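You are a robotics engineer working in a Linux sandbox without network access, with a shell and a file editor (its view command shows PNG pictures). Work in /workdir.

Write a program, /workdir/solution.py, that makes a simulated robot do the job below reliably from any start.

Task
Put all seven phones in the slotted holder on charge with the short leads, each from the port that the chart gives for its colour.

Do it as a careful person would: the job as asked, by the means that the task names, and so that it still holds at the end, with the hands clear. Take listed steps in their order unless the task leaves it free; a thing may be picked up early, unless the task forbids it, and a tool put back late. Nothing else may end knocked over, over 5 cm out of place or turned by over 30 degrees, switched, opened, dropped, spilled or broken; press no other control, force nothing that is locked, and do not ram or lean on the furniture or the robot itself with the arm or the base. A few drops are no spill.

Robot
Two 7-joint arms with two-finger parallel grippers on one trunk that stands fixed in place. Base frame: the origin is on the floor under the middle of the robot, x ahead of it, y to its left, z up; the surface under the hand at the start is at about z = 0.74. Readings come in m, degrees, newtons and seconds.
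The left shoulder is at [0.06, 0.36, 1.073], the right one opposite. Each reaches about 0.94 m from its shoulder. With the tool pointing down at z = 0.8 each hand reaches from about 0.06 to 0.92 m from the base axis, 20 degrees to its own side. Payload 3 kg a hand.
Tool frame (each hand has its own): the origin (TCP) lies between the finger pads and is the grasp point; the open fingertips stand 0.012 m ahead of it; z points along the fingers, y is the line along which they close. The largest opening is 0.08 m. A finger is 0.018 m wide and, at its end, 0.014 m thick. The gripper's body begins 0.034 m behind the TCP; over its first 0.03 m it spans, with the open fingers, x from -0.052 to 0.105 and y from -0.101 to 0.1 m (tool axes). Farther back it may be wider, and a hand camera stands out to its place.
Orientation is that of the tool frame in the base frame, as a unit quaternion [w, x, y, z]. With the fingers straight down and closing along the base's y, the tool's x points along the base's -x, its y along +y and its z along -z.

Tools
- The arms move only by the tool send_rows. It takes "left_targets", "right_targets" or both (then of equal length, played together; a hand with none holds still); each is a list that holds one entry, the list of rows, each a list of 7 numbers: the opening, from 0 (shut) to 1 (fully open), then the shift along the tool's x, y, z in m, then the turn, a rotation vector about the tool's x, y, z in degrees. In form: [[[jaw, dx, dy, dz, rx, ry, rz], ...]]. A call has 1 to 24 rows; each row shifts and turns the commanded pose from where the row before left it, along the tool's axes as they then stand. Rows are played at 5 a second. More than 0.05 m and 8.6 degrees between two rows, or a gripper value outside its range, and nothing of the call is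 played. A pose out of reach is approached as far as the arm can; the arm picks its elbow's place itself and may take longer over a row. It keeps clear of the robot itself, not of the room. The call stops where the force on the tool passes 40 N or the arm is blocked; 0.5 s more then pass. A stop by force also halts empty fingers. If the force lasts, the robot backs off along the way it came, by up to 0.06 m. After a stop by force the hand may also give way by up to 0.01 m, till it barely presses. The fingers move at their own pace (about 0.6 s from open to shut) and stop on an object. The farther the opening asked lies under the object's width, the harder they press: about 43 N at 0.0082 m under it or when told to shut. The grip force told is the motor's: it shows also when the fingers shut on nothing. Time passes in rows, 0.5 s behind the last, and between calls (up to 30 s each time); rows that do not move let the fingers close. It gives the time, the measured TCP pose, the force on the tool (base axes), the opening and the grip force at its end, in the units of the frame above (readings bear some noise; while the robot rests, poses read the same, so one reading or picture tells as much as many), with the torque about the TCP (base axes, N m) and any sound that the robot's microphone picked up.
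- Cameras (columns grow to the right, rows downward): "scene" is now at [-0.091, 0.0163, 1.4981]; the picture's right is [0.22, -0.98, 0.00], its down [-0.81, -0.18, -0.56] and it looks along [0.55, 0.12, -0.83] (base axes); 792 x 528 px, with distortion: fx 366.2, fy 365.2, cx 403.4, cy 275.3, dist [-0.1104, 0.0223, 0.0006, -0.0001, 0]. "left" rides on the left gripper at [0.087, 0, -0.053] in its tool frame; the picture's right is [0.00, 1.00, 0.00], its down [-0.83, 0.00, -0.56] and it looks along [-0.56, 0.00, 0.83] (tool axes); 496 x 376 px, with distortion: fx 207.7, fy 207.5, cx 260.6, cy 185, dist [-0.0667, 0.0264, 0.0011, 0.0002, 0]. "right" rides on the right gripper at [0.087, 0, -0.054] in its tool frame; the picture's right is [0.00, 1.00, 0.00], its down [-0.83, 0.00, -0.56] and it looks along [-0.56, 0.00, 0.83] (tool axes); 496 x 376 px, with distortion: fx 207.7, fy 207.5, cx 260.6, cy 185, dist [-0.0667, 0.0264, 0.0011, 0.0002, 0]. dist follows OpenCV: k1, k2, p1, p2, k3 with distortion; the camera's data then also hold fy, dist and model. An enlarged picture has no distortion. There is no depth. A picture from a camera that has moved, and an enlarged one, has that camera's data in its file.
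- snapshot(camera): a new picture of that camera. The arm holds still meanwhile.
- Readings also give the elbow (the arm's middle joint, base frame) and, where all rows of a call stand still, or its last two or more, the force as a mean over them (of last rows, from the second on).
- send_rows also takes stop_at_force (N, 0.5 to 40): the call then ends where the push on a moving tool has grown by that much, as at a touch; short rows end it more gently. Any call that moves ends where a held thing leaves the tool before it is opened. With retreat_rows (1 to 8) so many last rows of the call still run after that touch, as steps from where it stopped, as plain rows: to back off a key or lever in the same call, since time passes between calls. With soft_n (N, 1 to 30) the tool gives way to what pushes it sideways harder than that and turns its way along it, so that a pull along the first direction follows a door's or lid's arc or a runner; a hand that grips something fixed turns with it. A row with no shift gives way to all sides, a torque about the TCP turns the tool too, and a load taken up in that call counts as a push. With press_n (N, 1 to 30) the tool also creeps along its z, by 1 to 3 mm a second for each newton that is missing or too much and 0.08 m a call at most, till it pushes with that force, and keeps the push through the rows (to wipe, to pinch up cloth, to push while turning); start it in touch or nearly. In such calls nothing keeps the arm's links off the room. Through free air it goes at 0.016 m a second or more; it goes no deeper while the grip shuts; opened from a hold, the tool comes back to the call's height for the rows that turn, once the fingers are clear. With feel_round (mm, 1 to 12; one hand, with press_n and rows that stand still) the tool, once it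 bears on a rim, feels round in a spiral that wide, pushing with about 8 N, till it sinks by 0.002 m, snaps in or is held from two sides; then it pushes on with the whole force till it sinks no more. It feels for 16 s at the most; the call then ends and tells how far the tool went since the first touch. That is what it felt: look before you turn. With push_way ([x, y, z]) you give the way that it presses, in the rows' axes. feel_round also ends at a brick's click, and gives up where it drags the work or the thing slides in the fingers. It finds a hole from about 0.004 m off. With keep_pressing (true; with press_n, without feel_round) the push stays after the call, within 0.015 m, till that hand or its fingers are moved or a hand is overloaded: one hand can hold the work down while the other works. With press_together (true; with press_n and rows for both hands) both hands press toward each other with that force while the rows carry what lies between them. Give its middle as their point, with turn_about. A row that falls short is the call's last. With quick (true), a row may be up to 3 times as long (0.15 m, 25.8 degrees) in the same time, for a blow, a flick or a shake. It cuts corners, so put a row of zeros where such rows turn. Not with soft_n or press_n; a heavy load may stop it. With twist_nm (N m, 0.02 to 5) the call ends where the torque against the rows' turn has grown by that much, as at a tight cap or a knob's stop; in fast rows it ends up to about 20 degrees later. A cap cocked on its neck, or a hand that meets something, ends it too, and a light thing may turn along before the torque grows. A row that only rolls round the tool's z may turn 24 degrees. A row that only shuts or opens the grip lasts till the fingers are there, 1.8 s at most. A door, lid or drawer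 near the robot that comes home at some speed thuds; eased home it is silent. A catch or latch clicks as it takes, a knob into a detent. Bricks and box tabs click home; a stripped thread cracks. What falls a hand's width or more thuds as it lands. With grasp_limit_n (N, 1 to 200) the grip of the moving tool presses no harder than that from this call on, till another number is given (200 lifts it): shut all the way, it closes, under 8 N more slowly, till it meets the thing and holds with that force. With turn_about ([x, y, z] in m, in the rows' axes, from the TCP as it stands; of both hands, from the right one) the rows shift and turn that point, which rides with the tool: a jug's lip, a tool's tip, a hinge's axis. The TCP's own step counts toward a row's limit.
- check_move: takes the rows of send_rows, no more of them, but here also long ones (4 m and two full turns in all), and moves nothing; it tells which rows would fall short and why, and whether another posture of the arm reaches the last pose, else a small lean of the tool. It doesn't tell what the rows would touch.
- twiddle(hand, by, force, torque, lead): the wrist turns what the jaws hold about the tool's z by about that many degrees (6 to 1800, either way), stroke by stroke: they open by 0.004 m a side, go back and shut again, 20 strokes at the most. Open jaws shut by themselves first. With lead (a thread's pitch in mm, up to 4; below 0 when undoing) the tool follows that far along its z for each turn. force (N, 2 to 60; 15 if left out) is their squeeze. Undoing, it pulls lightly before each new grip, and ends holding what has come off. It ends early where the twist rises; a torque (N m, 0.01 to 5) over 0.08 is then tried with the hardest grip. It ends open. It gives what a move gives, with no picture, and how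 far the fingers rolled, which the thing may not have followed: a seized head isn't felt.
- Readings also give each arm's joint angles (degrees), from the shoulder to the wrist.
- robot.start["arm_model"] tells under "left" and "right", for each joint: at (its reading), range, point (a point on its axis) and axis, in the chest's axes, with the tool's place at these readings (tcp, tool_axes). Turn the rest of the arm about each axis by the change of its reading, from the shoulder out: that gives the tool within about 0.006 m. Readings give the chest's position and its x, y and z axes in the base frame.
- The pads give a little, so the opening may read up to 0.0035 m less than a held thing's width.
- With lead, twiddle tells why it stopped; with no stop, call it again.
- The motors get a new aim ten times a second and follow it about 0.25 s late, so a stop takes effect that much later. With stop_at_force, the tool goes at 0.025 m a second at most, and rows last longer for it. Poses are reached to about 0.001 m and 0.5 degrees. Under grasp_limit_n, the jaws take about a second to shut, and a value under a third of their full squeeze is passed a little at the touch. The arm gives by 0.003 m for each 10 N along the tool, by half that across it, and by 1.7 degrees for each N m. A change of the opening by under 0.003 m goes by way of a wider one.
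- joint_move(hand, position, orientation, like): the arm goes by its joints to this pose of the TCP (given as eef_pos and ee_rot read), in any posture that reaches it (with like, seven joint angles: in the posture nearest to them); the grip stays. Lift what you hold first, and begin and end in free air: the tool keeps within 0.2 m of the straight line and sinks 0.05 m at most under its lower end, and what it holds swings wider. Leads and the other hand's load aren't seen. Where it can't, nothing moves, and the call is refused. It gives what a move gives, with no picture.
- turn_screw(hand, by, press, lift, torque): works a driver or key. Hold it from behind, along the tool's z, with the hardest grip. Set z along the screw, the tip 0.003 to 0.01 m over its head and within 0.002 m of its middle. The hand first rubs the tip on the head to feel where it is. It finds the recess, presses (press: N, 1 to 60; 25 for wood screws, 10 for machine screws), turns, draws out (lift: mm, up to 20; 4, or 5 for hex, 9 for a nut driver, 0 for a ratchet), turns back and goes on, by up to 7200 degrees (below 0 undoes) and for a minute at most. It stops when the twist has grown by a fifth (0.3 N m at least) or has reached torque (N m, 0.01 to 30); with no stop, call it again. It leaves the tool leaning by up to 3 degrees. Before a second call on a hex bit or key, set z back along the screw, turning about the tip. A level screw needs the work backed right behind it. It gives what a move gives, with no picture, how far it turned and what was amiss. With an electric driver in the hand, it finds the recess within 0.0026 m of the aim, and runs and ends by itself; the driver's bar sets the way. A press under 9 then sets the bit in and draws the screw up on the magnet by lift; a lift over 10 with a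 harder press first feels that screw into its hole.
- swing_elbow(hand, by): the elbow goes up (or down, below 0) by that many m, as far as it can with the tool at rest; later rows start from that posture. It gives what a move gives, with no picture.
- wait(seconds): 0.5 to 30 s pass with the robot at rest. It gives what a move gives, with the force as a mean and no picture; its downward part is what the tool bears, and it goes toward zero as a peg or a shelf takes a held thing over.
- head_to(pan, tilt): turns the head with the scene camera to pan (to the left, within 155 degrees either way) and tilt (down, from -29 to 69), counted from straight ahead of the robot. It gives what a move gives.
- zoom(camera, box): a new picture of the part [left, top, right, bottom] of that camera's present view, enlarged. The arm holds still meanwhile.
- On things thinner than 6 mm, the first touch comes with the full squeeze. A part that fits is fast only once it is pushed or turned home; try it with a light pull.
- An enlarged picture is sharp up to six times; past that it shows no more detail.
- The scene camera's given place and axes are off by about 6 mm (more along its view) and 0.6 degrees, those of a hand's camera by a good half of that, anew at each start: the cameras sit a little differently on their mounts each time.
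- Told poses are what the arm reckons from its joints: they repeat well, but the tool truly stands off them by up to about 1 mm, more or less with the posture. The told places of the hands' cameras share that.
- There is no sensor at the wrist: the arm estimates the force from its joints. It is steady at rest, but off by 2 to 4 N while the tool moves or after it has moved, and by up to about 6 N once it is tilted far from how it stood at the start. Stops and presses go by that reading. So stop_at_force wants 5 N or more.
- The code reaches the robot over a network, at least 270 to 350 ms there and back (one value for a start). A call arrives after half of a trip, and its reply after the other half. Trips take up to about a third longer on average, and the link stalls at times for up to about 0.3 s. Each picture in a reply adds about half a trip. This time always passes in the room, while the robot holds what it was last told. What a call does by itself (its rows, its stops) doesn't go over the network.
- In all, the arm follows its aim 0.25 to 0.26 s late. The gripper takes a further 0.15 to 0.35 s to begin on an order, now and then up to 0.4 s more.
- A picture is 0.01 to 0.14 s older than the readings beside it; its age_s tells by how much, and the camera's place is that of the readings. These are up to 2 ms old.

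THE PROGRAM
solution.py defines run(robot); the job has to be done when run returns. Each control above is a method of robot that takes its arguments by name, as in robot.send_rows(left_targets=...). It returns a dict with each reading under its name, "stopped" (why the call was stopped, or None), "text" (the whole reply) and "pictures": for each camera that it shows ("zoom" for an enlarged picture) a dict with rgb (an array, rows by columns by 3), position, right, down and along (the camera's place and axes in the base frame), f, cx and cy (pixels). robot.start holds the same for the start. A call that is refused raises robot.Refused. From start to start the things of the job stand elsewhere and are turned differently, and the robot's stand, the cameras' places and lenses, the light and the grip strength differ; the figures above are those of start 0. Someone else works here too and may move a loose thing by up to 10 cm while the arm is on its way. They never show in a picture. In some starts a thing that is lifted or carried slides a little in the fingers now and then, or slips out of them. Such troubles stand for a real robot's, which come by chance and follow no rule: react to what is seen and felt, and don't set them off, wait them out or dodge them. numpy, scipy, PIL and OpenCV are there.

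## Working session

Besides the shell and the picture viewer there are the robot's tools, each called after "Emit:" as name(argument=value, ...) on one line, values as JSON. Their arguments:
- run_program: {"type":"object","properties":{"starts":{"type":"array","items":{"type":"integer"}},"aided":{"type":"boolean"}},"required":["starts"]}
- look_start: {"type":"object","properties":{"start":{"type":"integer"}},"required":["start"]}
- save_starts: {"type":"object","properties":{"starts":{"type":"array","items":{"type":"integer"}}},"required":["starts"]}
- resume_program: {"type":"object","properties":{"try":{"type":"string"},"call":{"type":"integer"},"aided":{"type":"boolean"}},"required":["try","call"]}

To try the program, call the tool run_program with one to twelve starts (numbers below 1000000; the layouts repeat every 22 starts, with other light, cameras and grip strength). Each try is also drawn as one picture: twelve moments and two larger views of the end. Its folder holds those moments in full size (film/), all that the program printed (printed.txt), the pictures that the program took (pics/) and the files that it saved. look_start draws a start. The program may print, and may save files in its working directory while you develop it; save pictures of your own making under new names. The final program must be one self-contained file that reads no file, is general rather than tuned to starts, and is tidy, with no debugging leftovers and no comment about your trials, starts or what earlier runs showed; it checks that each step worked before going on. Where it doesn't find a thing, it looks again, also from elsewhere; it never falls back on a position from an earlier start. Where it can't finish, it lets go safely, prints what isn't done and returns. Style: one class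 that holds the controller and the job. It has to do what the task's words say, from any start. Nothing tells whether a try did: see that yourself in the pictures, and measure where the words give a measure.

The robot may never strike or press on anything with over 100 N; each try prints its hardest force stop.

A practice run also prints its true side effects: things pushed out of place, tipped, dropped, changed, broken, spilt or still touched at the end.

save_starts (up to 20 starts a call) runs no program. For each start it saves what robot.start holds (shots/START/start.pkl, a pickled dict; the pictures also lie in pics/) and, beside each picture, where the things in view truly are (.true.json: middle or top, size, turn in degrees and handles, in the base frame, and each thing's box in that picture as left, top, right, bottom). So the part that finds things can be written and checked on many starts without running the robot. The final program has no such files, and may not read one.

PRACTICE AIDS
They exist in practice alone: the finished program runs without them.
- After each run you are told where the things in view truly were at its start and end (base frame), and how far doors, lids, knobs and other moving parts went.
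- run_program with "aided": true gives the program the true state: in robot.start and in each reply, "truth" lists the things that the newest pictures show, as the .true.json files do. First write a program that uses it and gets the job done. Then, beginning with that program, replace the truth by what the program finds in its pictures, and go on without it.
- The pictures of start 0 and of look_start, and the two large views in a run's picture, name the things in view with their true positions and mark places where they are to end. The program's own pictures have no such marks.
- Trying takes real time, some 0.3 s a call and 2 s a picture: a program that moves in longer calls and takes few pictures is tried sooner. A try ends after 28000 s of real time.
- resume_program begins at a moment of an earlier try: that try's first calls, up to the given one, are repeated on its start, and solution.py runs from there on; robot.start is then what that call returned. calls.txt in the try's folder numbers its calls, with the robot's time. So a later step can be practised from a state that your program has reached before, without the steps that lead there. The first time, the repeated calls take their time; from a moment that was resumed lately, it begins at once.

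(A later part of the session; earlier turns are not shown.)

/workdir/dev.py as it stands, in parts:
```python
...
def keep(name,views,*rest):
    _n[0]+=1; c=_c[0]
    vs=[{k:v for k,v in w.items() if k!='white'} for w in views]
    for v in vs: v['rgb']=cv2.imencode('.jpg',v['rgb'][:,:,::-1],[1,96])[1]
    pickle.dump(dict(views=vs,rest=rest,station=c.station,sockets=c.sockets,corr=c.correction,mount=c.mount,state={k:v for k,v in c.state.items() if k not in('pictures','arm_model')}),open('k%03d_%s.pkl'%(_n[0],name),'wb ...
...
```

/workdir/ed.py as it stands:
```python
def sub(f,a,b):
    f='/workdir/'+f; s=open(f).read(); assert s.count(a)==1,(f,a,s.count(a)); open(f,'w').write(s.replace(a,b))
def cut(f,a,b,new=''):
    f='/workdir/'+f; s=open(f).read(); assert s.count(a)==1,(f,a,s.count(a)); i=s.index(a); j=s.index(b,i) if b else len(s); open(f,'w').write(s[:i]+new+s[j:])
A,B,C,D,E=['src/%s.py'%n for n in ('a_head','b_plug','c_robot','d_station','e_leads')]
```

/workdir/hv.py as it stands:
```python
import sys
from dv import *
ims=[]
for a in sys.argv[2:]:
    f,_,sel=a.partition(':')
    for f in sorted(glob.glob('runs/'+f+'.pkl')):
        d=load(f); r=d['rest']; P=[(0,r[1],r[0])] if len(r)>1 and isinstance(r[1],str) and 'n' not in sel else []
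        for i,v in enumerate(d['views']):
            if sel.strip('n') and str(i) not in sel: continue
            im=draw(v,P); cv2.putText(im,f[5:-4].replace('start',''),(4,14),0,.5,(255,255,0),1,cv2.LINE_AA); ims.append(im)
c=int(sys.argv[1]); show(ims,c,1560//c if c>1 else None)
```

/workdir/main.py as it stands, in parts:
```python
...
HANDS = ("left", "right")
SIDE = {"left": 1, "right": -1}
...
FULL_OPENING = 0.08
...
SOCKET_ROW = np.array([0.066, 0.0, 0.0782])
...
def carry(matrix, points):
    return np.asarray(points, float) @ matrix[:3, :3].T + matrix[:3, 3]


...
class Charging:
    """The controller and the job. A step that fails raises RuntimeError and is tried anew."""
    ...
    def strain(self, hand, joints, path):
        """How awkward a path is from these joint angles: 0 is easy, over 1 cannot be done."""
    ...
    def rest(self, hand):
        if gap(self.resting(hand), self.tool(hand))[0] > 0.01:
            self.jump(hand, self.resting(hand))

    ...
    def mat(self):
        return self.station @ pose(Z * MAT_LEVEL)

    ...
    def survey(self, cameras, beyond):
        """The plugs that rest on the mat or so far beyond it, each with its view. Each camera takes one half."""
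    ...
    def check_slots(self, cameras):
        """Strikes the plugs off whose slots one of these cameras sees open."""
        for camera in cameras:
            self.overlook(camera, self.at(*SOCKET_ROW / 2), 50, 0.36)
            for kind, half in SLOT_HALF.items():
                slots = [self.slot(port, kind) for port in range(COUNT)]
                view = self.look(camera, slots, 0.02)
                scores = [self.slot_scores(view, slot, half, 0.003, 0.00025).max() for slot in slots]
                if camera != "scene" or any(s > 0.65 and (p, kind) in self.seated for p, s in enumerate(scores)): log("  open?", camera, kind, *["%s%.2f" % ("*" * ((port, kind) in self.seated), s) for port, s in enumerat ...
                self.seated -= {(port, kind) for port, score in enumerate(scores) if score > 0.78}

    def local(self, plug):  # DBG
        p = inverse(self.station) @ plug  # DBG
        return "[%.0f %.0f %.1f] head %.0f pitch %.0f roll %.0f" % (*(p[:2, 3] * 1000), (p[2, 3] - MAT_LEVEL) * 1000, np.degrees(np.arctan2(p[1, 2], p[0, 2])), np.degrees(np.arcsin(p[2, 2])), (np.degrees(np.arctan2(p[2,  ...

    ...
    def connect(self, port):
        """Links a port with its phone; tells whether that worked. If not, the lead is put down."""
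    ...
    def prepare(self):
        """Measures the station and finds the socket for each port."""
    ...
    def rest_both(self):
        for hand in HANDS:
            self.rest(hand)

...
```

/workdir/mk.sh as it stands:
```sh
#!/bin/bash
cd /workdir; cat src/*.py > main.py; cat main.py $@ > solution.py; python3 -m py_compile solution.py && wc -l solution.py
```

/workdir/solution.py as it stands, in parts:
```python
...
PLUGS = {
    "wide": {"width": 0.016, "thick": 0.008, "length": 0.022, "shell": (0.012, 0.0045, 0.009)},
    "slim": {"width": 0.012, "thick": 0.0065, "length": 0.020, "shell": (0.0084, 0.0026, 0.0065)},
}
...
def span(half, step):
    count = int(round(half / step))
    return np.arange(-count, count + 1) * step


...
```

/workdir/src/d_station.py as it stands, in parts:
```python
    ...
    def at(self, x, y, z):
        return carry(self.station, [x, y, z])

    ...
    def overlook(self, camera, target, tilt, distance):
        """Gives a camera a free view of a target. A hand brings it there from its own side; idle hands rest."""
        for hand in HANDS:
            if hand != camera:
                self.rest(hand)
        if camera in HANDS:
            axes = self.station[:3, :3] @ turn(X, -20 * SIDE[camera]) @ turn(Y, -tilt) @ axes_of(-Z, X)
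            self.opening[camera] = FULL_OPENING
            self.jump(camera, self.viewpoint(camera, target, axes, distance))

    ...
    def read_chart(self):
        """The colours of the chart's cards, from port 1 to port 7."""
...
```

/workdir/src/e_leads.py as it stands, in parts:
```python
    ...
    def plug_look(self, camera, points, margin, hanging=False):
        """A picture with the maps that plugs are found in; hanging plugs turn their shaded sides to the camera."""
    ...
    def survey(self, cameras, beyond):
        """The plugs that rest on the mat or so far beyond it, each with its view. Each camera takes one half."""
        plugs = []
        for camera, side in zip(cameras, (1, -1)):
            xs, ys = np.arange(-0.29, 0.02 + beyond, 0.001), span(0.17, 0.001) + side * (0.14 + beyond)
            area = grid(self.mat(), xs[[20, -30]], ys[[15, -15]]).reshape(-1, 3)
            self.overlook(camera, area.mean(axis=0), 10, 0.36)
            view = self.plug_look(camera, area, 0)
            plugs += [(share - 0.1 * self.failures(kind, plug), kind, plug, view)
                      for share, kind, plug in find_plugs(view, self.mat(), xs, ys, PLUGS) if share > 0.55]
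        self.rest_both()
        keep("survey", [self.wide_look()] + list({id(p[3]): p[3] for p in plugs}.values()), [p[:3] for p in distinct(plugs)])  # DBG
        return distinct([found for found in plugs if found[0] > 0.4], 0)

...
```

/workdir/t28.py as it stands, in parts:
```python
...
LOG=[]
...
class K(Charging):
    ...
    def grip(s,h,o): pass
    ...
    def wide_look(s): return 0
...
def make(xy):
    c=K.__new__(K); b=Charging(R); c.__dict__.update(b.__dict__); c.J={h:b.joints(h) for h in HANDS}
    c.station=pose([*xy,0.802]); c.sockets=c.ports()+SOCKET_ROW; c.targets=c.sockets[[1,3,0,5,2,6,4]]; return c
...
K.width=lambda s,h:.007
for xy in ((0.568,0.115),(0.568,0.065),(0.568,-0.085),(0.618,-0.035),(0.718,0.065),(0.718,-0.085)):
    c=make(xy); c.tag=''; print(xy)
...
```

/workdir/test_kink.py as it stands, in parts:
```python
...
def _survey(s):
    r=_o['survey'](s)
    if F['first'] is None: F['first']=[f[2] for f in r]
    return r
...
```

```bash
cd /workdir && cat > p15.py <<'E'
from ed import *
sub(D,'''            self.opening[camera] = FULL_OPENING
''','''            self.grip(camera, FULL_OPENING)
''')
sub(E,'''                self.seated -= {(port, kind) for port, score in enumerate(scores) if score > 0.78}
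''','''                self.seated -= {(port, kind) for port, score in enumerate(scores) if score > 0.78}
        self.rest_both()
''')
E
python3 p15.py && cat > test_look.py <<'E'

_cards=Charging.read_cards; _survey=Charging.survey
def _run(self):
    self.prepare(); first=list(map(tuple,self.targets))
    for skip in (['scene'],['scene','left']):
        Charging.read_cards=lambda s,v:(9,None) if v['camera'] in skip else _cards(s,v)
        try: print('chart',skip,self.read_chart())
        except RuntimeError as e: print('chart',skip,e)
    for search in ((["scene"] * 2, 0), (HANDS, 0), (HANDS, 0.08)):
        S=self.survey(*search); print(search,len(S),' '.join('%s%.2f%s'%(k[0],s,self.local(p).split(' head')[0]) for s,k,p,v in S))
    Charging.survey=lambda s,c,b:[] if 'scene' in c else _survey(s,c,b)
    print('connect',self.connect(3)); self.check_slots(['scene',*HANDS]); print(self.seated)
    keep('end',[self.wide_look()])
Charging.run=_run
E
./mk.sh dev.py test_look.py && cat > t56.py <<'E'
src=open('t28.py').read(); exec(src[:src.index('for xy in')])
for xy in ((0.568,0.115),(0.568,0.065),(0.568,-0.085),(0.618,-0.035),(0.718,0.065),(0.718,-0.085),(0.718,0.115)):
    c=make(xy); c.tag=''; out=[]
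    for h in HANDS: c.rest(h)
    for name,args in (('chart',lambda s:(c.at(.2,0,.1),60,.42)),('mat',lambda s:(carry(c.mat(),[-.14,.14*s,0]),10,.36)),('far',lambda s:(carry(c.mat(),[-.10,.22*s,0]),10,.36)),('slots',lambda s:(c.at(*SOCKET_ROW/2),50,.36))):
        for h in HANDS:
            LOG.clear()
            try: c.overlook(h,*args(SIDE[h])); out.append('%s %s %s %.2f %s'%(name,h[0],np.round(c.aim[h][:3,3],2),c.strain(h,c.J[h],[c.aim[h]]),LOG))
            except RuntimeError as e: out.append('%s %s ERR %s'%(name,h,e))
    print(xy,*out,sep='\n   ')
E
python3 t56.py
```

```text
1819 solution.py
(0.568, 0.115)
   chart l [0.51 0.18 1.09] 0.02 []
   chart r [0.51 0.05 1.09] 0.01 []
   mat l [0.42 0.35 0.99] 0.00 []
   mat r [ 0.42 -0.12  0.99] 0.00 []
   far l [0.46 0.43 0.99] 0.00 []
   far r [ 0.46 -0.2   0.99] 0.00 []
   slots l [0.42 0.18 1.03] 0.44 []
   slots r [0.42 0.05 1.03] 0.04 []
(0.568, 0.065)
   chart l [0.51 0.13 1.09] 0.00 []
   chart r [ 0.51 -0.    1.09] 0.00 []
   mat l [0.42 0.3  0.99] 0.00 []
   mat r [ 0.42 -0.17  0.99] 0.00 []
   far l [0.46 0.38 0.99] 0.00 []
   far r [ 0.46 -0.25  0.99] 0.00 []
   slots l [0.42 0.13 1.03] 0.30 []
   slots r [ 0.42 -0.    1.03] 0.00 []
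(0.568, -0.085)
   chart l [ 0.51 -0.02  1.09] 0.00 []
   chart r [ 0.51 -0.15  1.09] 0.00 []
   mat l [0.42 0.15 0.99] 0.00 []
   mat r [ 0.42 -0.32  0.99] 0.00 []
   far l [0.46 0.23 0.99] 0.00 []
   far r [ 0.46 -0.4   0.99] 0.00 []
   slots l [ 0.42 -0.02  1.03] 0.00 []
   slots r [ 0.42 -0.15  1.03] 0.36 []
(0.618, -0.035)
   chart l [0.56 0.03 1.09] 0.00 []
   chart r [ 0.56 -0.1   1.09] 0.00 []
   mat l [0.47 0.2  0.99] 0.00 []
   mat r [ 0.47 -0.27  0.99] 0.00 []
   far l [0.51 0.28 0.99] 0.00 []
   far r [ 0.51 -0.35  0.99] 0.00 []
   slots l [0.47 0.03 1.03] 0.00 []
   slots r [ 0.47 -0.1   1.03] 0.00 []
(0.718, 0.065)
   chart l [0.66 0.13 1.09] 0.00 []
   chart r [ 0.66 -0.    1.09] 0.00 []
   mat l [0.57 0.3  0.99] 0.00 []
   mat r [ 0.57 -0.17  0.99] 0.00 []
   far l [0.61 0.38 0.99] 0.00 []
   far r [ 0.61 -0.25  0.99] 0.00 []
   slots l [0.57 0.13 1.03] 0.00 []
   slots r [ 0.57 -0.    1.03] 0.00 []
(0.718, -0.085)
   chart l [ 0.66 -0.02  1.09] 0.00 []
   chart r [ 0.66 -0.15  1.09] 0.00 []
   mat l [0.57 0.15 0.99] 0.00 []
   mat r [ 0.57 -0.32  0.99] 0.00 []
   far l [0.61 0.23 0.99] 0.00 []
   far r [ 0.61 -0.4   0.99] 0.00 []
   slots l [ 0.57 -0.02  1.03] 0.00 []
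   slots r [ 0.57 -0.15  1.03] 0.00 []
(0.718, 0.115)
   chart l [0.66 0.18 1.09] 0.00 []
   chart r [0.66 0.05 1.09] 0.00 []
   mat l [0.57 0.35 0.99] 0.00 []
   mat r [ 0.57 -0.12  0.99] 0.00 []
   far l [0.61 0.43 0.99] 0.00 []
   far r [ 0.61 -0.2   0.99] 0.00 []
   slots l [0.57 0.18 1.03] 0.00 []
   slots r [0.57 0.05 1.03] 0.00 []
```

Emit:
run_program(starts=[0,7,13], aided=true)

```text
start 0: the program ran to its end; ended at 319 s after 165 calls; force stops 0; side effects: none; picture: runs/028_start0/film.png
truly, at the start (base frame, m): short lead middle [0.355, 0.024, 0.742]; wide plug middle [0.347, 0.21, 0.744], turned 91.0 degrees; slim plug middle [0.363, -0.16, 0.743], turned 94.0 degrees; short lead middle [0.384, 0.09, 0.742]; wide plug middle [0.393, 0.276, 0.744], turned 86.0 degrees; slim plug middle [0.376, -0.093, 0.743], turned 88.0 degrees; short lead middle [0.402, 0.028, 0.742]; wide plug middle [0.407, 0.214, 0.744], turned 87.0 degrees; slim plug middle [0.396, -0.156, 0.743], turned 89.0 degrees; short lead middle [0.433, 0.086, 0.742]; wide plug middle [0.433, 0.272, 0.744], turned 88.0 degrees; slim plug middle [0.433, -0.098, 0.743], turned 93.0 degrees; short lead middle [0.458, 0.042, 0.742]; wide plug middle [0.458, 0.228, 0.744], turned 88.0 degrees; slim plug middle [0.458, -0.142, 0.743], turned 93.0 degrees; short lead middle [0.483, 0.086, 0.742]
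truly, at the end (base frame, m): short lead middle [0.604, 0.056, 0.869]; wide plug middle [0.568, 0.065, 0.812], turned -90.0 degrees; slim plug middle [0.635, -0.011, 0.89], turned 91.0 degrees; short lead middle [0.385, 0.09, 0.742]; wide plug middle [0.393, 0.276, 0.744], turned 87.0 degrees; slim plug middle [0.377, -0.093, 0.743], turned 88.0 degrees; short lead middle [0.402, 0.028, 0.742]; wide plug middle [0.407, 0.214, 0.744], turned 87.0 degrees; slim plug middle [0.396, -0.156, 0.743], turned 89.0 degrees; short lead middle [0.433, 0.086, 0.742]; wide plug middle [0.433, 0.272, 0.744], turned 88.0 degrees; slim plug middle [0.433, -0.098, 0.743], turned 93.0 degrees; short lead middle [0.458, 0.042, 0.742]; wide plug middle [0.458, 0.228, 0.744], turned 88.0 degrees; slim plug middle [0.458, -0.142, 0.743], turned 93.0 degrees; short lead middle [0.483, 0.086, 0.742]
ellow', 'white', 'red', 'orange', 'green', 'black', 'purple']
chart ['scene', 'left'] ['yellow', 'white', 'red', 'orange', 'green', 'black', 'purple']
(['scene', 'scene'], 0) 16 w0.96[-161 158 3.6] s0.96[-193 -168 3.7] w0.96[-110 173 3.6] w0.96[-176 220 3.8] w0.96[-136 216 4.0] w0.96[-85 217 3.6] s0.96[-173 -231 3.8] s0.95[-205 -235 3.1] w0.95[-67 166 3.5] s0.94[-135 -173 2.9] s0.93[-110 -217 3.2] w0.93[-223 154 4.5] s0.90[-59 -223 2.9] s0.90[-85 -173 2.8] s0.63[-24 -302 6.1] s0.58[-67 -302 6.4]
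(('left', 'right'), 0) 18 w0.99[-175 221 4.0] w0.98[-135 217 3.9] w0.98[-222 155 3.9] w0.98[-161 159 4.0] s0.97[-204 -235 6.6] s0.97[-173 -230 3.3] s0.97[-111 -217 5.5] w0.97[-110 173 3.9] s0.96[-193 -169 6.4] s0.96[-136 -173 5.5] w0.96[-85 217 3.8] w0.95[-67 167 3.7] s0.93[-85 -172 3.1] s0.92[-60 -223 3.1] s0.59[-134 -12 6.0] s0.59[-108 -102 6.4] s0.57[-132 -65 5.4] s0.56[-114 -8 5.8]
(('left', 'right'), 0.08) 77 s0.97[-193 -169 6.1] s0.97[-59 -223 3.2] w0.96[-111 172 3.9] s0.96[-173 -231 7.0] s0.96[-135 -174 6.5] w0.96[-223 154 3.9] s0.95[-204 -234 3.3] s0.95[-110 -217 5.7] s0.95[-85 -172 3.2] w0.95[-86 217 4.1] w0.95[-161 159 4.0] w0.95[-67 167 4.0] w0.95[-137 219 9.0] w0.94[-175 222 8.1] s0.77[-71 52 7.1] s0.74[-31 -294 6.1] s0.70[-69 87 6.2] s0.70[-85 -90 5.5] s0.70[-109 -118 6.1] s0.70[-138 93 5.9] s0.70[-167 71 6.1] s0.70[-114 83 5.7] s0.70[-138 88 5.4] s0.70[-84 -69 5.2] s0.70[-88 73 5.5] s0.69[-89 130 5.6] s0.69[-60 -105 5.7] s0.69[-112 139 6.0] s0.69[-61 -134 6.0] s0.69[-86 -141 6.4] s0.69[-115 70 5.9] s0.69[-83 -52 5.2] s0.68[-115 71 7.2] s0.68[-62 -89 6.6] s0.68[-184 71 6.9] s0.68[-89 136 6.5] s0.68[-135 -101 5.9] s0.68[-132 -53 5.5] s0.67[-168 54 5.6] s0.67[-183 69 5.8] s0.67[-109 -114 6.0] s0.67[-135 -88 5.5] s0.67[-139 127 5.9] s0.67[-138 72 7.0] s0.66[-109 -85 7.3] s0.66[-183 90 4.9] s0.66[-133 -70 5.6] s0.66[-168 -94 5.5] s0.65[-188 -96 5.3] s0.65[-78 -295 6.5] s0.64[-61 -193 4.8] s0.64[-167 -129 5.6] s0.64[-186 -75 5.6] s0.64[-166 -69 6.6] s0.64[-167 -131 5.5] s0.64[-183 124 6.1] s0.63[-29 -370 4.7] s0.63[-191 -134 5.5] s0.63[-30 -360 5.6] s0.63[-63 -73 6.7] s0.63[-188 -96 5.7] s0.63[-30 -322 5.7] s0.62[-170 -166 5.5] s0.62[-209 -90 5.7] s0.62[-61 -128 5.5] s0.62[-178 174 6.0] s0.61[-76 -361 5.5] s0.61[-137 166 5.6] s0.61[-220 69 5.7] s0.60[-210 -71 6.0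] s0.60[-110 -180 6.0] s0.59[-76 -320 5.5] s0.59[-206 -123 6.1] s0.59[-220 71 6.5] s0.58[-171 -180 5.5] s0.57[-78 -310 6.2] s0.57[-220 118 5.2]
connect True
{(3, 'wide'), (3, 'slim')}
real time 485

start 7: the program ran to its end; ended at 312 s after 170 calls; force stops 0; side effects: none; picture: runs/028_start7/film.png
truly, at the start (base frame, m): short lead middle [0.344, 0.039, 0.742]; wide plug middle [0.354, 0.225, 0.744], turned 85.0 degrees; slim plug middle [0.334, -0.144, 0.743], turned 88.0 degrees; short lead middle [0.383, 0.086, 0.742]; wide plug middle [0.383, 0.272, 0.744], turned 88.0 degrees; slim plug middle [0.383, -0.098, 0.743], turned 93.0 degrees; short lead middle [0.407, 0.022, 0.742]; wide plug middle [0.406, 0.208, 0.744], turned 88.0 degrees; slim plug middle [0.408, -0.162, 0.743], turned 91.0 degrees; short lead middle [0.425, 0.088, 0.742]; wide plug middle [0.422, 0.274, 0.744], turned 89.0 degrees; slim plug middle [0.427, -0.096, 0.743], turned 92.0 degrees; short lead middle [0.456, 0.039, 0.742]; wide plug middle [0.454, 0.225, 0.744], turned 89.0 degrees; slim plug middle [0.458, -0.145, 0.743], turned 92.0 degrees; short lead middle [0.483, 0.086, 0.742]
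truly, at the end (base frame, m): short lead middle [0.6, 0.041, 0.866]; wide plug middle [0.568, 0.065, 0.812], turned -90.0 degrees; slim plug middle [0.634, -0.011, 0.89], turned 92.0 degrees; short lead middle [0.383, 0.086, 0.742]; wide plug middle [0.383, 0.272, 0.744], turned 88.0 degrees; slim plug middle [0.383, -0.098, 0.743], turned 93.0 degrees; short lead middle [0.407, 0.022, 0.742]; wide plug middle [0.406, 0.208, 0.744], turned 88.0 degrees; slim plug middle [0.408, -0.162, 0.743], turned 91.0 degrees; short lead middle [0.425, 0.088, 0.742]; wide plug middle [0.422, 0.274, 0.744], turned 89.0 degrees; slim plug middle [0.427, -0.096, 0.743], turned 92.0 degrees; short lead middle [0.456, 0.039, 0.742]; wide plug middle [0.454, 0.225, 0.744], turned 89.0 degrees; slim plug middle [0.458, -0.145, 0.743], turned 92.0 degrees; short lead middle [0.483, 0.086, 0.742]
chart ['scene'] ['yellow', 'white', 'red', 'orange', 'green', 'black', 'purple']
chart ['scene', 'left'] ['yellow', 'white', 'red', 'orange', 'green', 'black', 'purple']
(['scene', 'scene'], 0) 15 s0.99[-235 -220 3.4] w0.98[-214 169 3.8] s0.98[-141 -171 2.9] s0.98[-185 -173 2.8] w0.97[-164 152 4.8] w0.97[-186 217 3.5] w0.97[-115 169 3.6] s0.97[-110 -220 3.2] w0.97[-49 223 4.1] w0.96[-86 217 3.5] w0.96[-147 218 4.0] s0.96[-160 -237 2.9] s0.92[-85 -173 2.8] s0.92[-61 -166 5.7] s0.64[-15 -161 7.1]
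(('left', 'right'), 0) 15 s0.99[-235 -220 3.3] s0.98[-160 -238 3.2] w0.98[-146 218 3.9] s0.98[-109 -221 3.2] w0.97[-185 216 4.0] s0.96[-185 -173 3.3] s0.96[-141 -171 3.1] w0.96[-161 153 4.1] w0.96[-213 169 4.0] w0.95[-48 223 3.7] w0.95[-85 217 3.8] w0.94[-114 170 4.1] s0.94[-85 -173 3.1] s0.94[-59 -166 3.4] s0.55[-226 -8 6.3]
(('left', 'right'), 0.08) 64 s0.98[-235 -220 3.2] s0.97[-185 -174 3.4] s0.97[-160 -238 3.3] w0.96[-214 169 4.0] w0.96[-185 219 9.1] s0.96[-58 -166 3.4] s0.96[-109 -221 3.3] s0.96[-85 -173 3.1] s0.95[-141 -171 3.2] w0.95[-48 223 3.8] w0.95[-114 170 4.1] w0.95[-162 153 4.2] w0.95[-147 219 4.2] w0.93[-85 217 4.2] s0.73[-117 53 7.2] s0.73[-78 -295 6.3] s0.72[-140 -52 5.9] s0.71[-86 -100 6.9] s0.70[-88 82 5.9] s0.70[-116 83 5.5] s0.70[-52 154 5.4] s0.69[-182 -53 5.3] s0.69[-59 -111 6.6] s0.69[-146 70 6.5] s0.68[-85 -85 6.3] s0.68[-163 74 6.4] s0.68[-162 88 6.6] s0.68[-146 87 5.7] s0.68[-190 102 6.1] s0.68[-88 70 7.3] s0.68[-53 90 6.3] s0.68[-54 134 5.4] s0.68[-112 -73 5.9] s0.68[-89 127 5.7] s0.68[-162 117 5.7] s0.67[-50 190 5.2] s0.67[-55 -71 6.2] s0.67[-29 -343 5.1] s0.66[-55 72 6.7] s0.66[-115 135 6.0] s0.66[-55 103 6.2] s0.66[-57 -93 6.2] s0.66[-187 90 5.7] s0.66[-34 -292 2.9] s0.66[-76 -352 6.6] s0.65[-30 -359 6.4] s0.64[-29 -391 3.6] s0.64[-146 159 5.9] s0.63[-221 74 5.3] s0.63[-146 166 5.7] s0.62[-86 185 5.1] s0.62[-146 146 6.0] s0.62[-187 86 5.2] s0.61[-78 -311 6.5] s0.61[-76 -371 7.0] s0.60[-185 165 5.3] s0.60[-30 -375 5.5] s0.60[-233 -174 6.1] s0.59[-187 130 6.1] s0.59[-76 -337 5.6] s0.58[-219 92 5.7] s0.58[-221 73 6.6] s0.58[-59 -144 5.8] s0.56[-186 -141 5.6]
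connect True
{(3, 'slim'), (3, 'wide')}
real time 492

start 13: the program ran to its end; ended at 319 s after 162 calls; force stops 0; side effects: none; picture: runs/028_start13/film.png
truly, at the start (base frame, m): short lead middle [0.486, 0.063, 0.742]; wide plug middle [0.486, 0.248, 0.744], turned 88.0 degrees; slim plug middle [0.486, -0.121, 0.743], turned 91.0 degrees; short lead middle [0.52, 0.074, 0.742]; wide plug middle [0.519, 0.26, 0.744], turned 89.0 degrees; slim plug middle [0.521, -0.11, 0.743], turned 91.0 degrees; short lead middle [0.556, 0.031, 0.742]; wide plug middle [0.558, 0.217, 0.744], turned 88.0 degrees; slim plug middle [0.554, -0.153, 0.743], turned 91.0 degrees; short lead middle [0.582, 0.1, 0.742]; wide plug middle [0.578, 0.285, 0.744], turned 90.0 degrees; slim plug middle [0.586, -0.084, 0.743], turned 92.0 degrees; short lead middle [0.606, 0.036, 0.742]; wide plug middle [0.598, 0.222, 0.744], turned 91.0 degrees; slim plug middle [0.615, -0.147, 0.743], turned 94.0 degrees; short lead middle [0.633, 0.086, 0.742]
truly, at the end (base frame, m): short lead middle [0.75, 0.049, 0.866]; wide plug middle [0.718, 0.065, 0.812], turned -90.0 degrees; slim plug middle [0.784, -0.011, 0.89], turned 90.0 degrees; short lead middle [0.521, 0.074, 0.742]; wide plug middle [0.519, 0.26, 0.744], turned 91.0 degrees; slim plug middle [0.521, -0.11, 0.743], turned 95.0 degrees; short lead middle [0.556, 0.031, 0.742]; wide plug middle [0.558, 0.217, 0.744], turned 88.0 degrees; slim plug middle [0.554, -0.153, 0.743], turned 91.0 degrees; short lead middle [0.582, 0.1, 0.742]; wide plug middle [0.578, 0.285, 0.744], turned 90.0 degrees; slim plug middle [0.586, -0.084, 0.743], turned 92.0 degrees; short lead middle [0.606, 0.036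, 0.742]; wide plug middle [0.598, 0.222, 0.744], turned 91.0 degrees; slim plug middle [0.615, -0.147, 0.743], turned 94.0 degrees; short lead middle [0.633, 0.086, 0.742]
5] w0.97[-55 163 4.7] s0.96[-104 -223 3.4] s0.95[-28 -225 3.1] s0.94[-233 -196 3.9] s0.67[-24 -302 6.5] s0.56[-64 -302 6.2]
(('left', 'right'), 0) 41 w0.98[-232 195 8.4] s0.97[-104 -222 5.7] w0.97[-120 168 4.1] w0.97[-141 231 8.0] w0.97[-160 162 4.0] w0.96[-199 206 8.2] w0.96[-86 218 6.8] s0.96[-165 -228 5.9] s0.96[-132 -158 3.1] s0.95[-197 -184 3.3] s0.95[-233 -196 3.3] w0.94[-53 165 4.0] s0.94[-85 -172 3.2] s0.90[-29 -224 3.3] s0.62[-113 -36 5.9] s0.62[-135 -10 5.1] s0.61[-161 -116 5.4] s0.61[-136 5 6.0] s0.60[-87 11 5.6] s0.59[-111 -60 5.8] s0.59[-199 6 6.5] s0.59[-109 -88 5.4] s0.58[-85 -35 5.9] s0.58[-111 -56 5.3] s0.58[-85 -73 5.2] s0.58[-165 -6 6.1] s0.58[-164 11 6.7] s0.58[-235 15 5.9] s0.58[-88 87 4.9] s0.58[-162 -57 5.9] s0.58[-165 -1 5.0] s0.58[-86 -41 5.9] s0.57[-199 -1 5.6] s0.57[-119 53 6.3] s0.57[-164 -78 7.0] s0.57[-87 -108 6.2] s0.57[-86 -78 6.2] s0.57[-136 26 5.3] s0.57[-133 -39 6.5] s0.57[-89 27 6.2] s0.56[-197 -44 5.9]
(('left', 'right'), 0.08) 74 s0.98[-29 -224 3.3] w0.96[-160 163 4.2] s0.96[-104 -222 5.8] w0.96[-53 165 4.1] w0.95[-141 232 8.5] s0.95[-233 -196 3.4] w0.95[-232 194 4.1] w0.94[-85 218 4.1] s0.94[-133 -160 6.3] w0.94[-120 168 4.1] w0.93[-198 206 4.2] w0.89[-165 -230 7.4] w0.89[-198 -190 6.8] w0.85[-87 -174 8.9] s0.81[-165 53 6.2] s0.75[-119 52 7.6] s0.73[-32 -294 6.0] s0.72[-88 131 5.5] s0.72[-119 134 6.1] s0.72[-86 -95 6.8] s0.72[-87 73 5.4] s0.71[-84 -51 6.5] s0.71[-111 -54 6.2] s0.71[-86 -91 5.9] s0.71[-108 -100 6.4] s0.71[-107 -173 6.5] s0.71[-87 -142 6.5] s0.71[-135 -89 6.2] s0.71[-141 115 6.5] s0.70[-120 68 6.3] s0.70[-134 -124 6.4] s0.70[-27 -390 7.2] s0.70[-162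 87 6.2] s0.70[-90 110 6.4] s0.70[-89 115 6.1] s0.70[-141 139 5.9] s0.70[-140 199 6.1] s0.70[-43 -53 6.4] s0.70[-37 -163 6.5] s0.70[-140 156 6.0] s0.70[-133 -52 5.5] s0.69[-52 130 6.0] s0.69[-160 -113 6.4] s0.69[-196 -95 5.6] s0.69[-87 72 7.1] s0.69[-161 -126 5.7] s0.69[-161 101 6.6] s0.69[-199 121 5.6] s0.69[-108 -97 6.1] s0.69[-195 -71 6.4] s0.68[-79 -294 6.6] s0.68[-85 186 4.8] s0.68[-162 -50 6.2] s0.68[-198 173 5.0] s0.68[-196 -94 5.2] s0.67[-198 70 6.3] s0.67[-163 -76 6.6] s0.67[-165 -206 5.3] s0.66[-200 86 5.4] s0.66[-41 -96 5.2] s0.66[-51 69 5.6] s0.65[-76 -361 5.9] s0.64[-160 138 5.0] w0.64[56 -59 8.3] s0.63[-30 -344 4.9] s0.63[-77 -343 6.6] s0.63[-30 -359 5.9] s0.62[-230 -94 5.6] s0.61[-233 115 5.7] s0.60[-230 -70 6.7] s0.59[-235 89 5.0] s0.57[-235 -145 5.7] s0.55[-232 50 6.0] s0.55[-160 174 6.1]
connect True
{(3, 'slim'), (3, 'wide')}
real time 484
```

```bash
cd /workdir && ls runs/028_start13/*.pkl | head -20 && grep chart runs/028_start*/log.txt && python3 hv.py 3 '028_start13/k*chart:n' '028_start13/k00[5-6]*survey:12n'
```

```text
runs/028_start13/k001_chart.pkl
runs/028_start13/k002_chart.pkl
runs/028_start13/k003_chart.pkl
runs/028_start13/k004_chart.pkl
runs/028_start13/k005_chart.pkl
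runs/028_start13/k006_chart.pkl
runs/028_start13/k007_chart.pkl
runs/028_start13/k008_chart.pkl
runs/028_start13/k009_survey.pkl
runs/028_start13/k010_survey.pkl
runs/028_start13/k011_survey.pkl
runs/028_start13/k012_survey.pkl
runs/028_start13/k013_pick.pkl
runs/028_start13/k014_hang.pkl
runs/028_start13/k015_hang.pkl
runs/028_start13/k016_hang.pkl
runs/028_start13/k017_hang.pkl
runs/028_start13/k018_inspect.pkl
runs/028_start13/k019_inspect.pkl
runs/028_start13/k020_end.pkl
runs/028_start0/log.txt:   54 #30 chart scene 0.20 ['yellow', 'white', 'red', 'orange', 'green', 'black', 'purple']
runs/028_start0/log.txt:   54 #31 chart scene 9.00 None
runs/028_start0/log.txt:   54 #32 chart scene 9.00 None
runs/028_start0/log.txt:   61 #35 chart left 0.27 ['purple', 'black', 'green', 'orange', 'red', 'white', 'yellow']
runs/028_start0/log.txt:   64 #37 chart scene 9.00 None
runs/028_start0/log.txt:   64 #38 chart scene 9.00 None
runs/028_start0/log.txt:   69 #41 chart left 9.00 None
runs/028_start0/log.txt:   76 #45 chart right 0.27 ['purple', 'black', 'green', 'orange', 'red', 'white', 'yellow']
runs/028_start13/log.txt:   52 #28 chart scene 0.20 ['yellow', 'white', 'red', 'orange', 'green', 'black', 'purple']
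runs/028_start13/log.txt:   52 #29 chart scene 9.00 None
runs/028_start13/log.txt:   52 #30 chart scene 9.00 None
runs/028_start13/log.txt:   59 #33 chart left 0.40 ['purple', 'black', 'green', 'orange', 'red', 'white', 'yellow']
runs/028_start13/log.txt:   62 #35 chart scene 9.00 None
runs/028_start13/log.txt:   62 #36 chart scene 9.00 None
runs/028_start13/log.txt:   67 #39 chart left 9.00 None
runs/028_start13/log.txt:   74 #43 chart right 0.22 ['purple', 'black', 'green', 'orange', 'red', 'white', 'yellow']
runs/028_start7/log.txt:   54 #31 chart scene 0.20 ['yellow', 'white', 'red', 'orange', 'green', 'black', 'purple']
runs/028_start7/log.txt:   54 #32 chart scene 9.00 None
runs/028_start7/log.txt:   54 #33 chart scene 9.00 None
runs/028_start7/log.txt:   61 #36 chart left 0.21 ['purple', 'black', 'green', 'orange', 'red', 'white', 'yellow']
runs/028_start7/log.txt:   64 #38 chart scene 9.00 None
runs/028_start7/log.txt:   64 #39 chart scene 9.00 None
runs/028_start7/log.txt:   69 #42 chart left 9.00 None
runs/028_start7/log.txt:   76 #46 chart right 0.35 ['purple', 'black', 'green', 'orange', 'red', 'white', 'yellow']
```

View /workdir/viz/a.png

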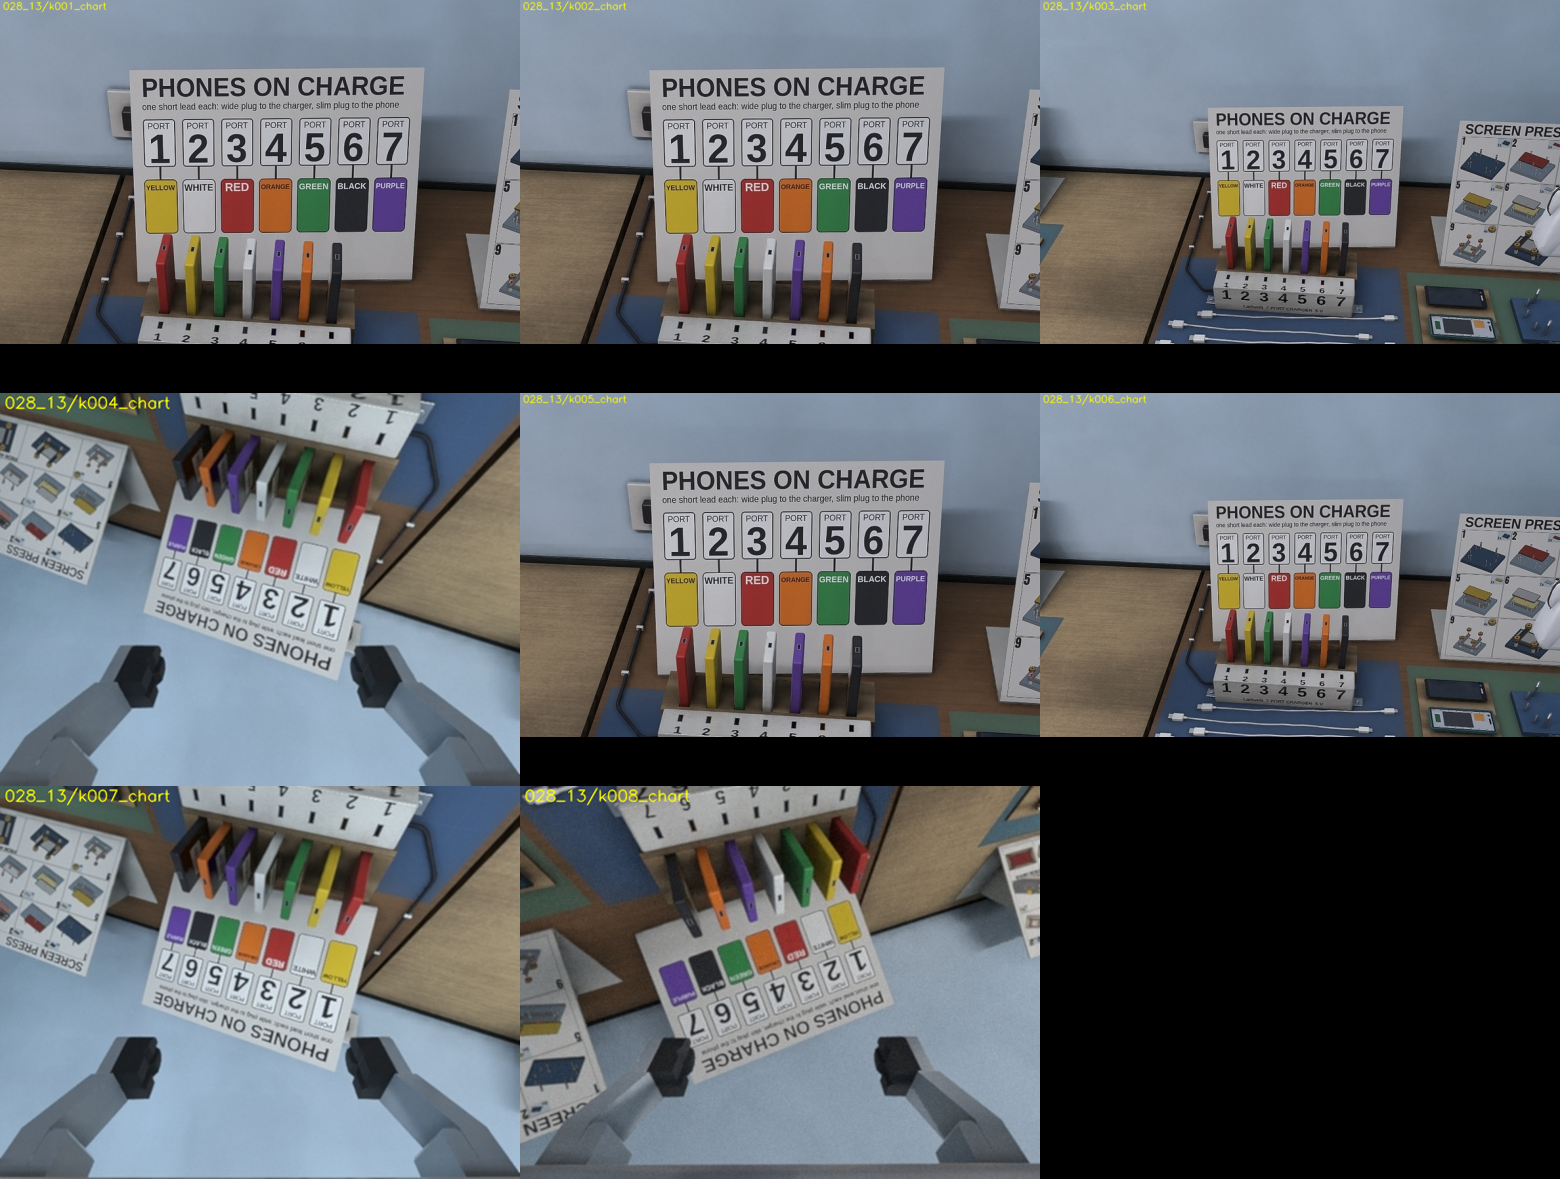

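```bash
cd /workdir && python3 hv.py 3 '028_start13/k009*survey:12n' '028_start13/k01[01]*survey:12n'
```

```text
(no output)
```

View /workdir/viz/a.png

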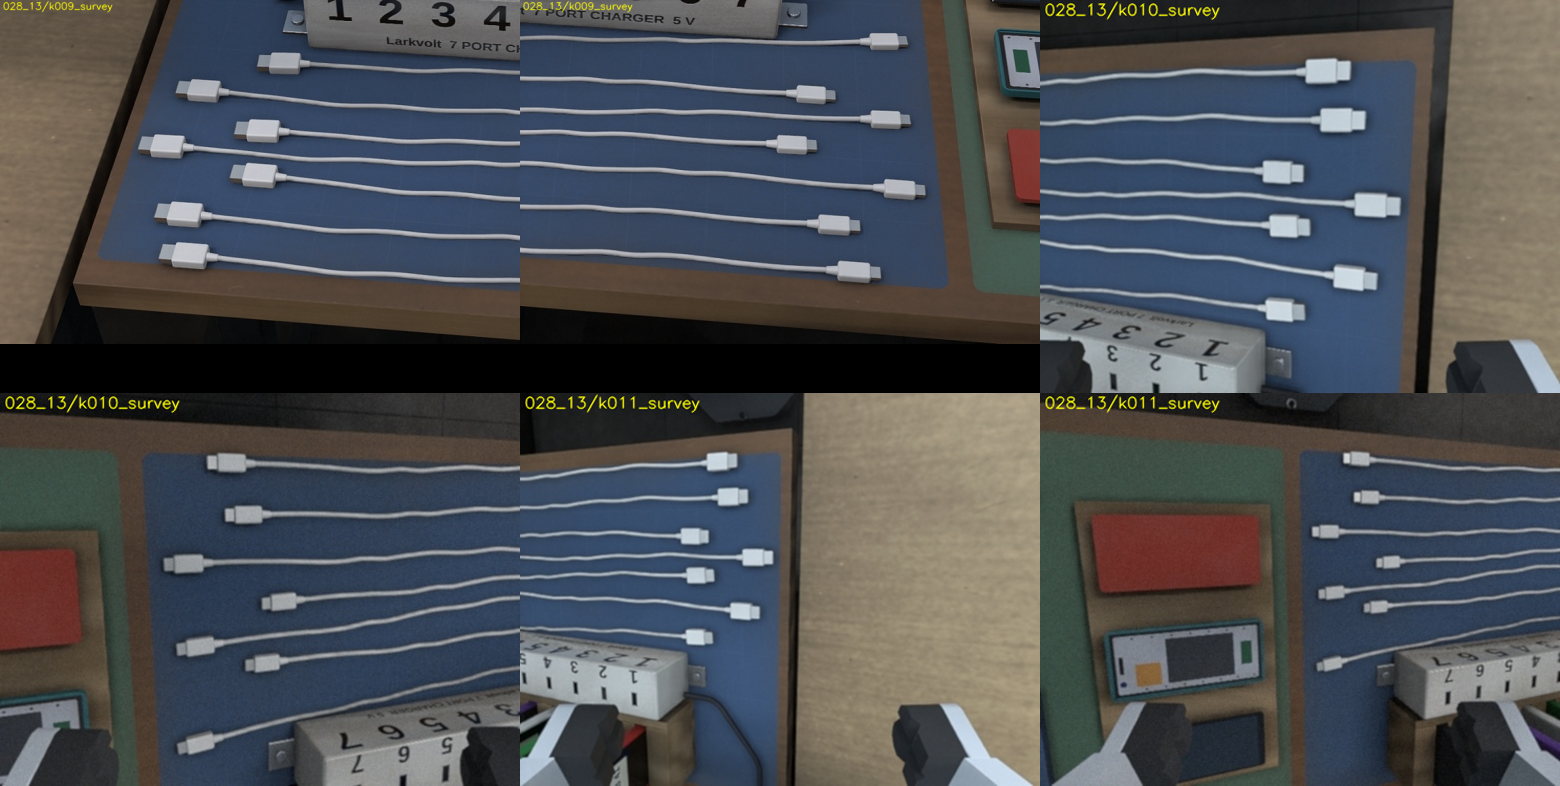

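```bash
cd /workdir && cat > p16.py <<'E'
from ed import *
sub(E,'''            xs, ys = np.arange(-0.29, 0.02 + beyond, 0.001), span(0.17, 0.001) + side * (0.14 + beyond)
''','''            xs, ys = np.arange(-0.29, 0.02, 0.001) + beyond, span(0.17, 0.001) + side * (0.14 + beyond)
''')
sub(E,'''            view = self.plug_look(camera, area, 0)
''','''            view, least = self.plug_look(camera, area, 0), 0.75 if camera in HANDS else 0.55
''')
sub(E,'''xs, ys, PLUGS) if share > 0.55]''','''xs, ys, PLUGS) if share > least]''')
E
python3 p16.py && ./mk.sh dev.py && sed -n 22,45p src/e_leads.py && python3 mkfinal.py && cp solution.py keep_final2.py && cat mkfinal.py
```

```text
1805 solution.py
        return [carry(self.tool(hand), middle + box_corners(*half[:2], -half[2], half[2]) * 1.1)
                for middle, half in zip(middles[5:], halves[5:])]

    def survey(self, cameras, beyond):
        """The plugs that rest on the mat or so far beyond it, each with its view. Each camera takes one half."""
        plugs = []
        for camera, side in zip(cameras, (1, -1)):
            xs, ys = np.arange(-0.29, 0.02, 0.001) + beyond, span(0.17, 0.001) + side * (0.14 + beyond)
            area = grid(self.mat(), xs[[20, -30]], ys[[15, -15]]).reshape(-1, 3)
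            self.overlook(camera, area.mean(axis=0), 10, 0.36)
            view, least = self.plug_look(camera, area, 0), 0.75 if camera in HANDS else 0.55
            plugs += [(share - 0.1 * self.failures(kind, plug), kind, plug, view)
                      for share, kind, plug in find_plugs(view, self.mat(), xs, ys, PLUGS) if share > least]
        self.rest_both()
        keep("survey", [self.wide_look()] + list({id(p[3]): p[3] for p in plugs}.values()), [p[:3] for p in distinct(plugs)])  # DBG
        return distinct([found for found in plugs if found[0] > 0.4], 0)

    def failures(self, kind, plug):
        """How often a plug that still lies like this has been tried."""
        return sum(kind == name and gap(plug, other)[0] < 0.015 for name, other in self.tried)

    @staticmethod
    def section(plug, kind):
        """The width and the height of a resting plug."""
1707 lines
import glob,re,ast,sys
s=''.join(open(f).read() for f in sorted(glob.glob('/workdir/src/*.py')))
s=''.join(l for l in s.splitlines(True) if not l.rstrip().endswith('# DBG'))
s=re.sub(r'\n\n\n+(?=    \S)','\n\n',s)
out=sys.argv[1] if len(sys.argv)>1 else '/workdir/solution.py'
open(out,'w').write(s)
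t=ast.parse(s)
for i,l in enumerate(s.splitlines(),1):
    if len(l)>120: print('long',i,len(l),l.strip()[:60])
names=[n.id for n in ast.walk(t) if isinstance(n,ast.Name) and isinstance(n.ctx,ast.Load)]+[n.attr for n in ast.walk(t) if isinstance(n,ast.Attribute) and isinstance(n.ctx,ast.Load)]
for n in ast.walk(t):
    if isinstance(n,ast.FunctionDef):
        if n.name not in names and n.name!='__init__': print('unused def',n.name)
        st={x.id for x in ast.walk(n) if isinstance(x,ast.Name) and isinstance(x.ctx,ast.Store)}|{a.arg for a in n.args.args}
        ld={x.id for x in ast.walk(n) if isinstance(x,ast.Name) and isinstance(x.ctx,ast.Load)}
        for v in st-ld-{'_','self'}: print('unused var',n.name,v)
for n in t.body:
    if isinstance(n,ast.Assign):
        for x in ast.walk(n.targets[0]):
            if isinstance(x,ast.Name) and x.id not in names: print('unused const',x.id)
for w in ('log','keep','truth','local','wide_look','pickle','open'):
    if re.search(r'(?<![\w.])%s\('%w,s) or 'self.%s('%w in s: print('LEFT',w)
print(len(s.splitlines()),'lines')
```

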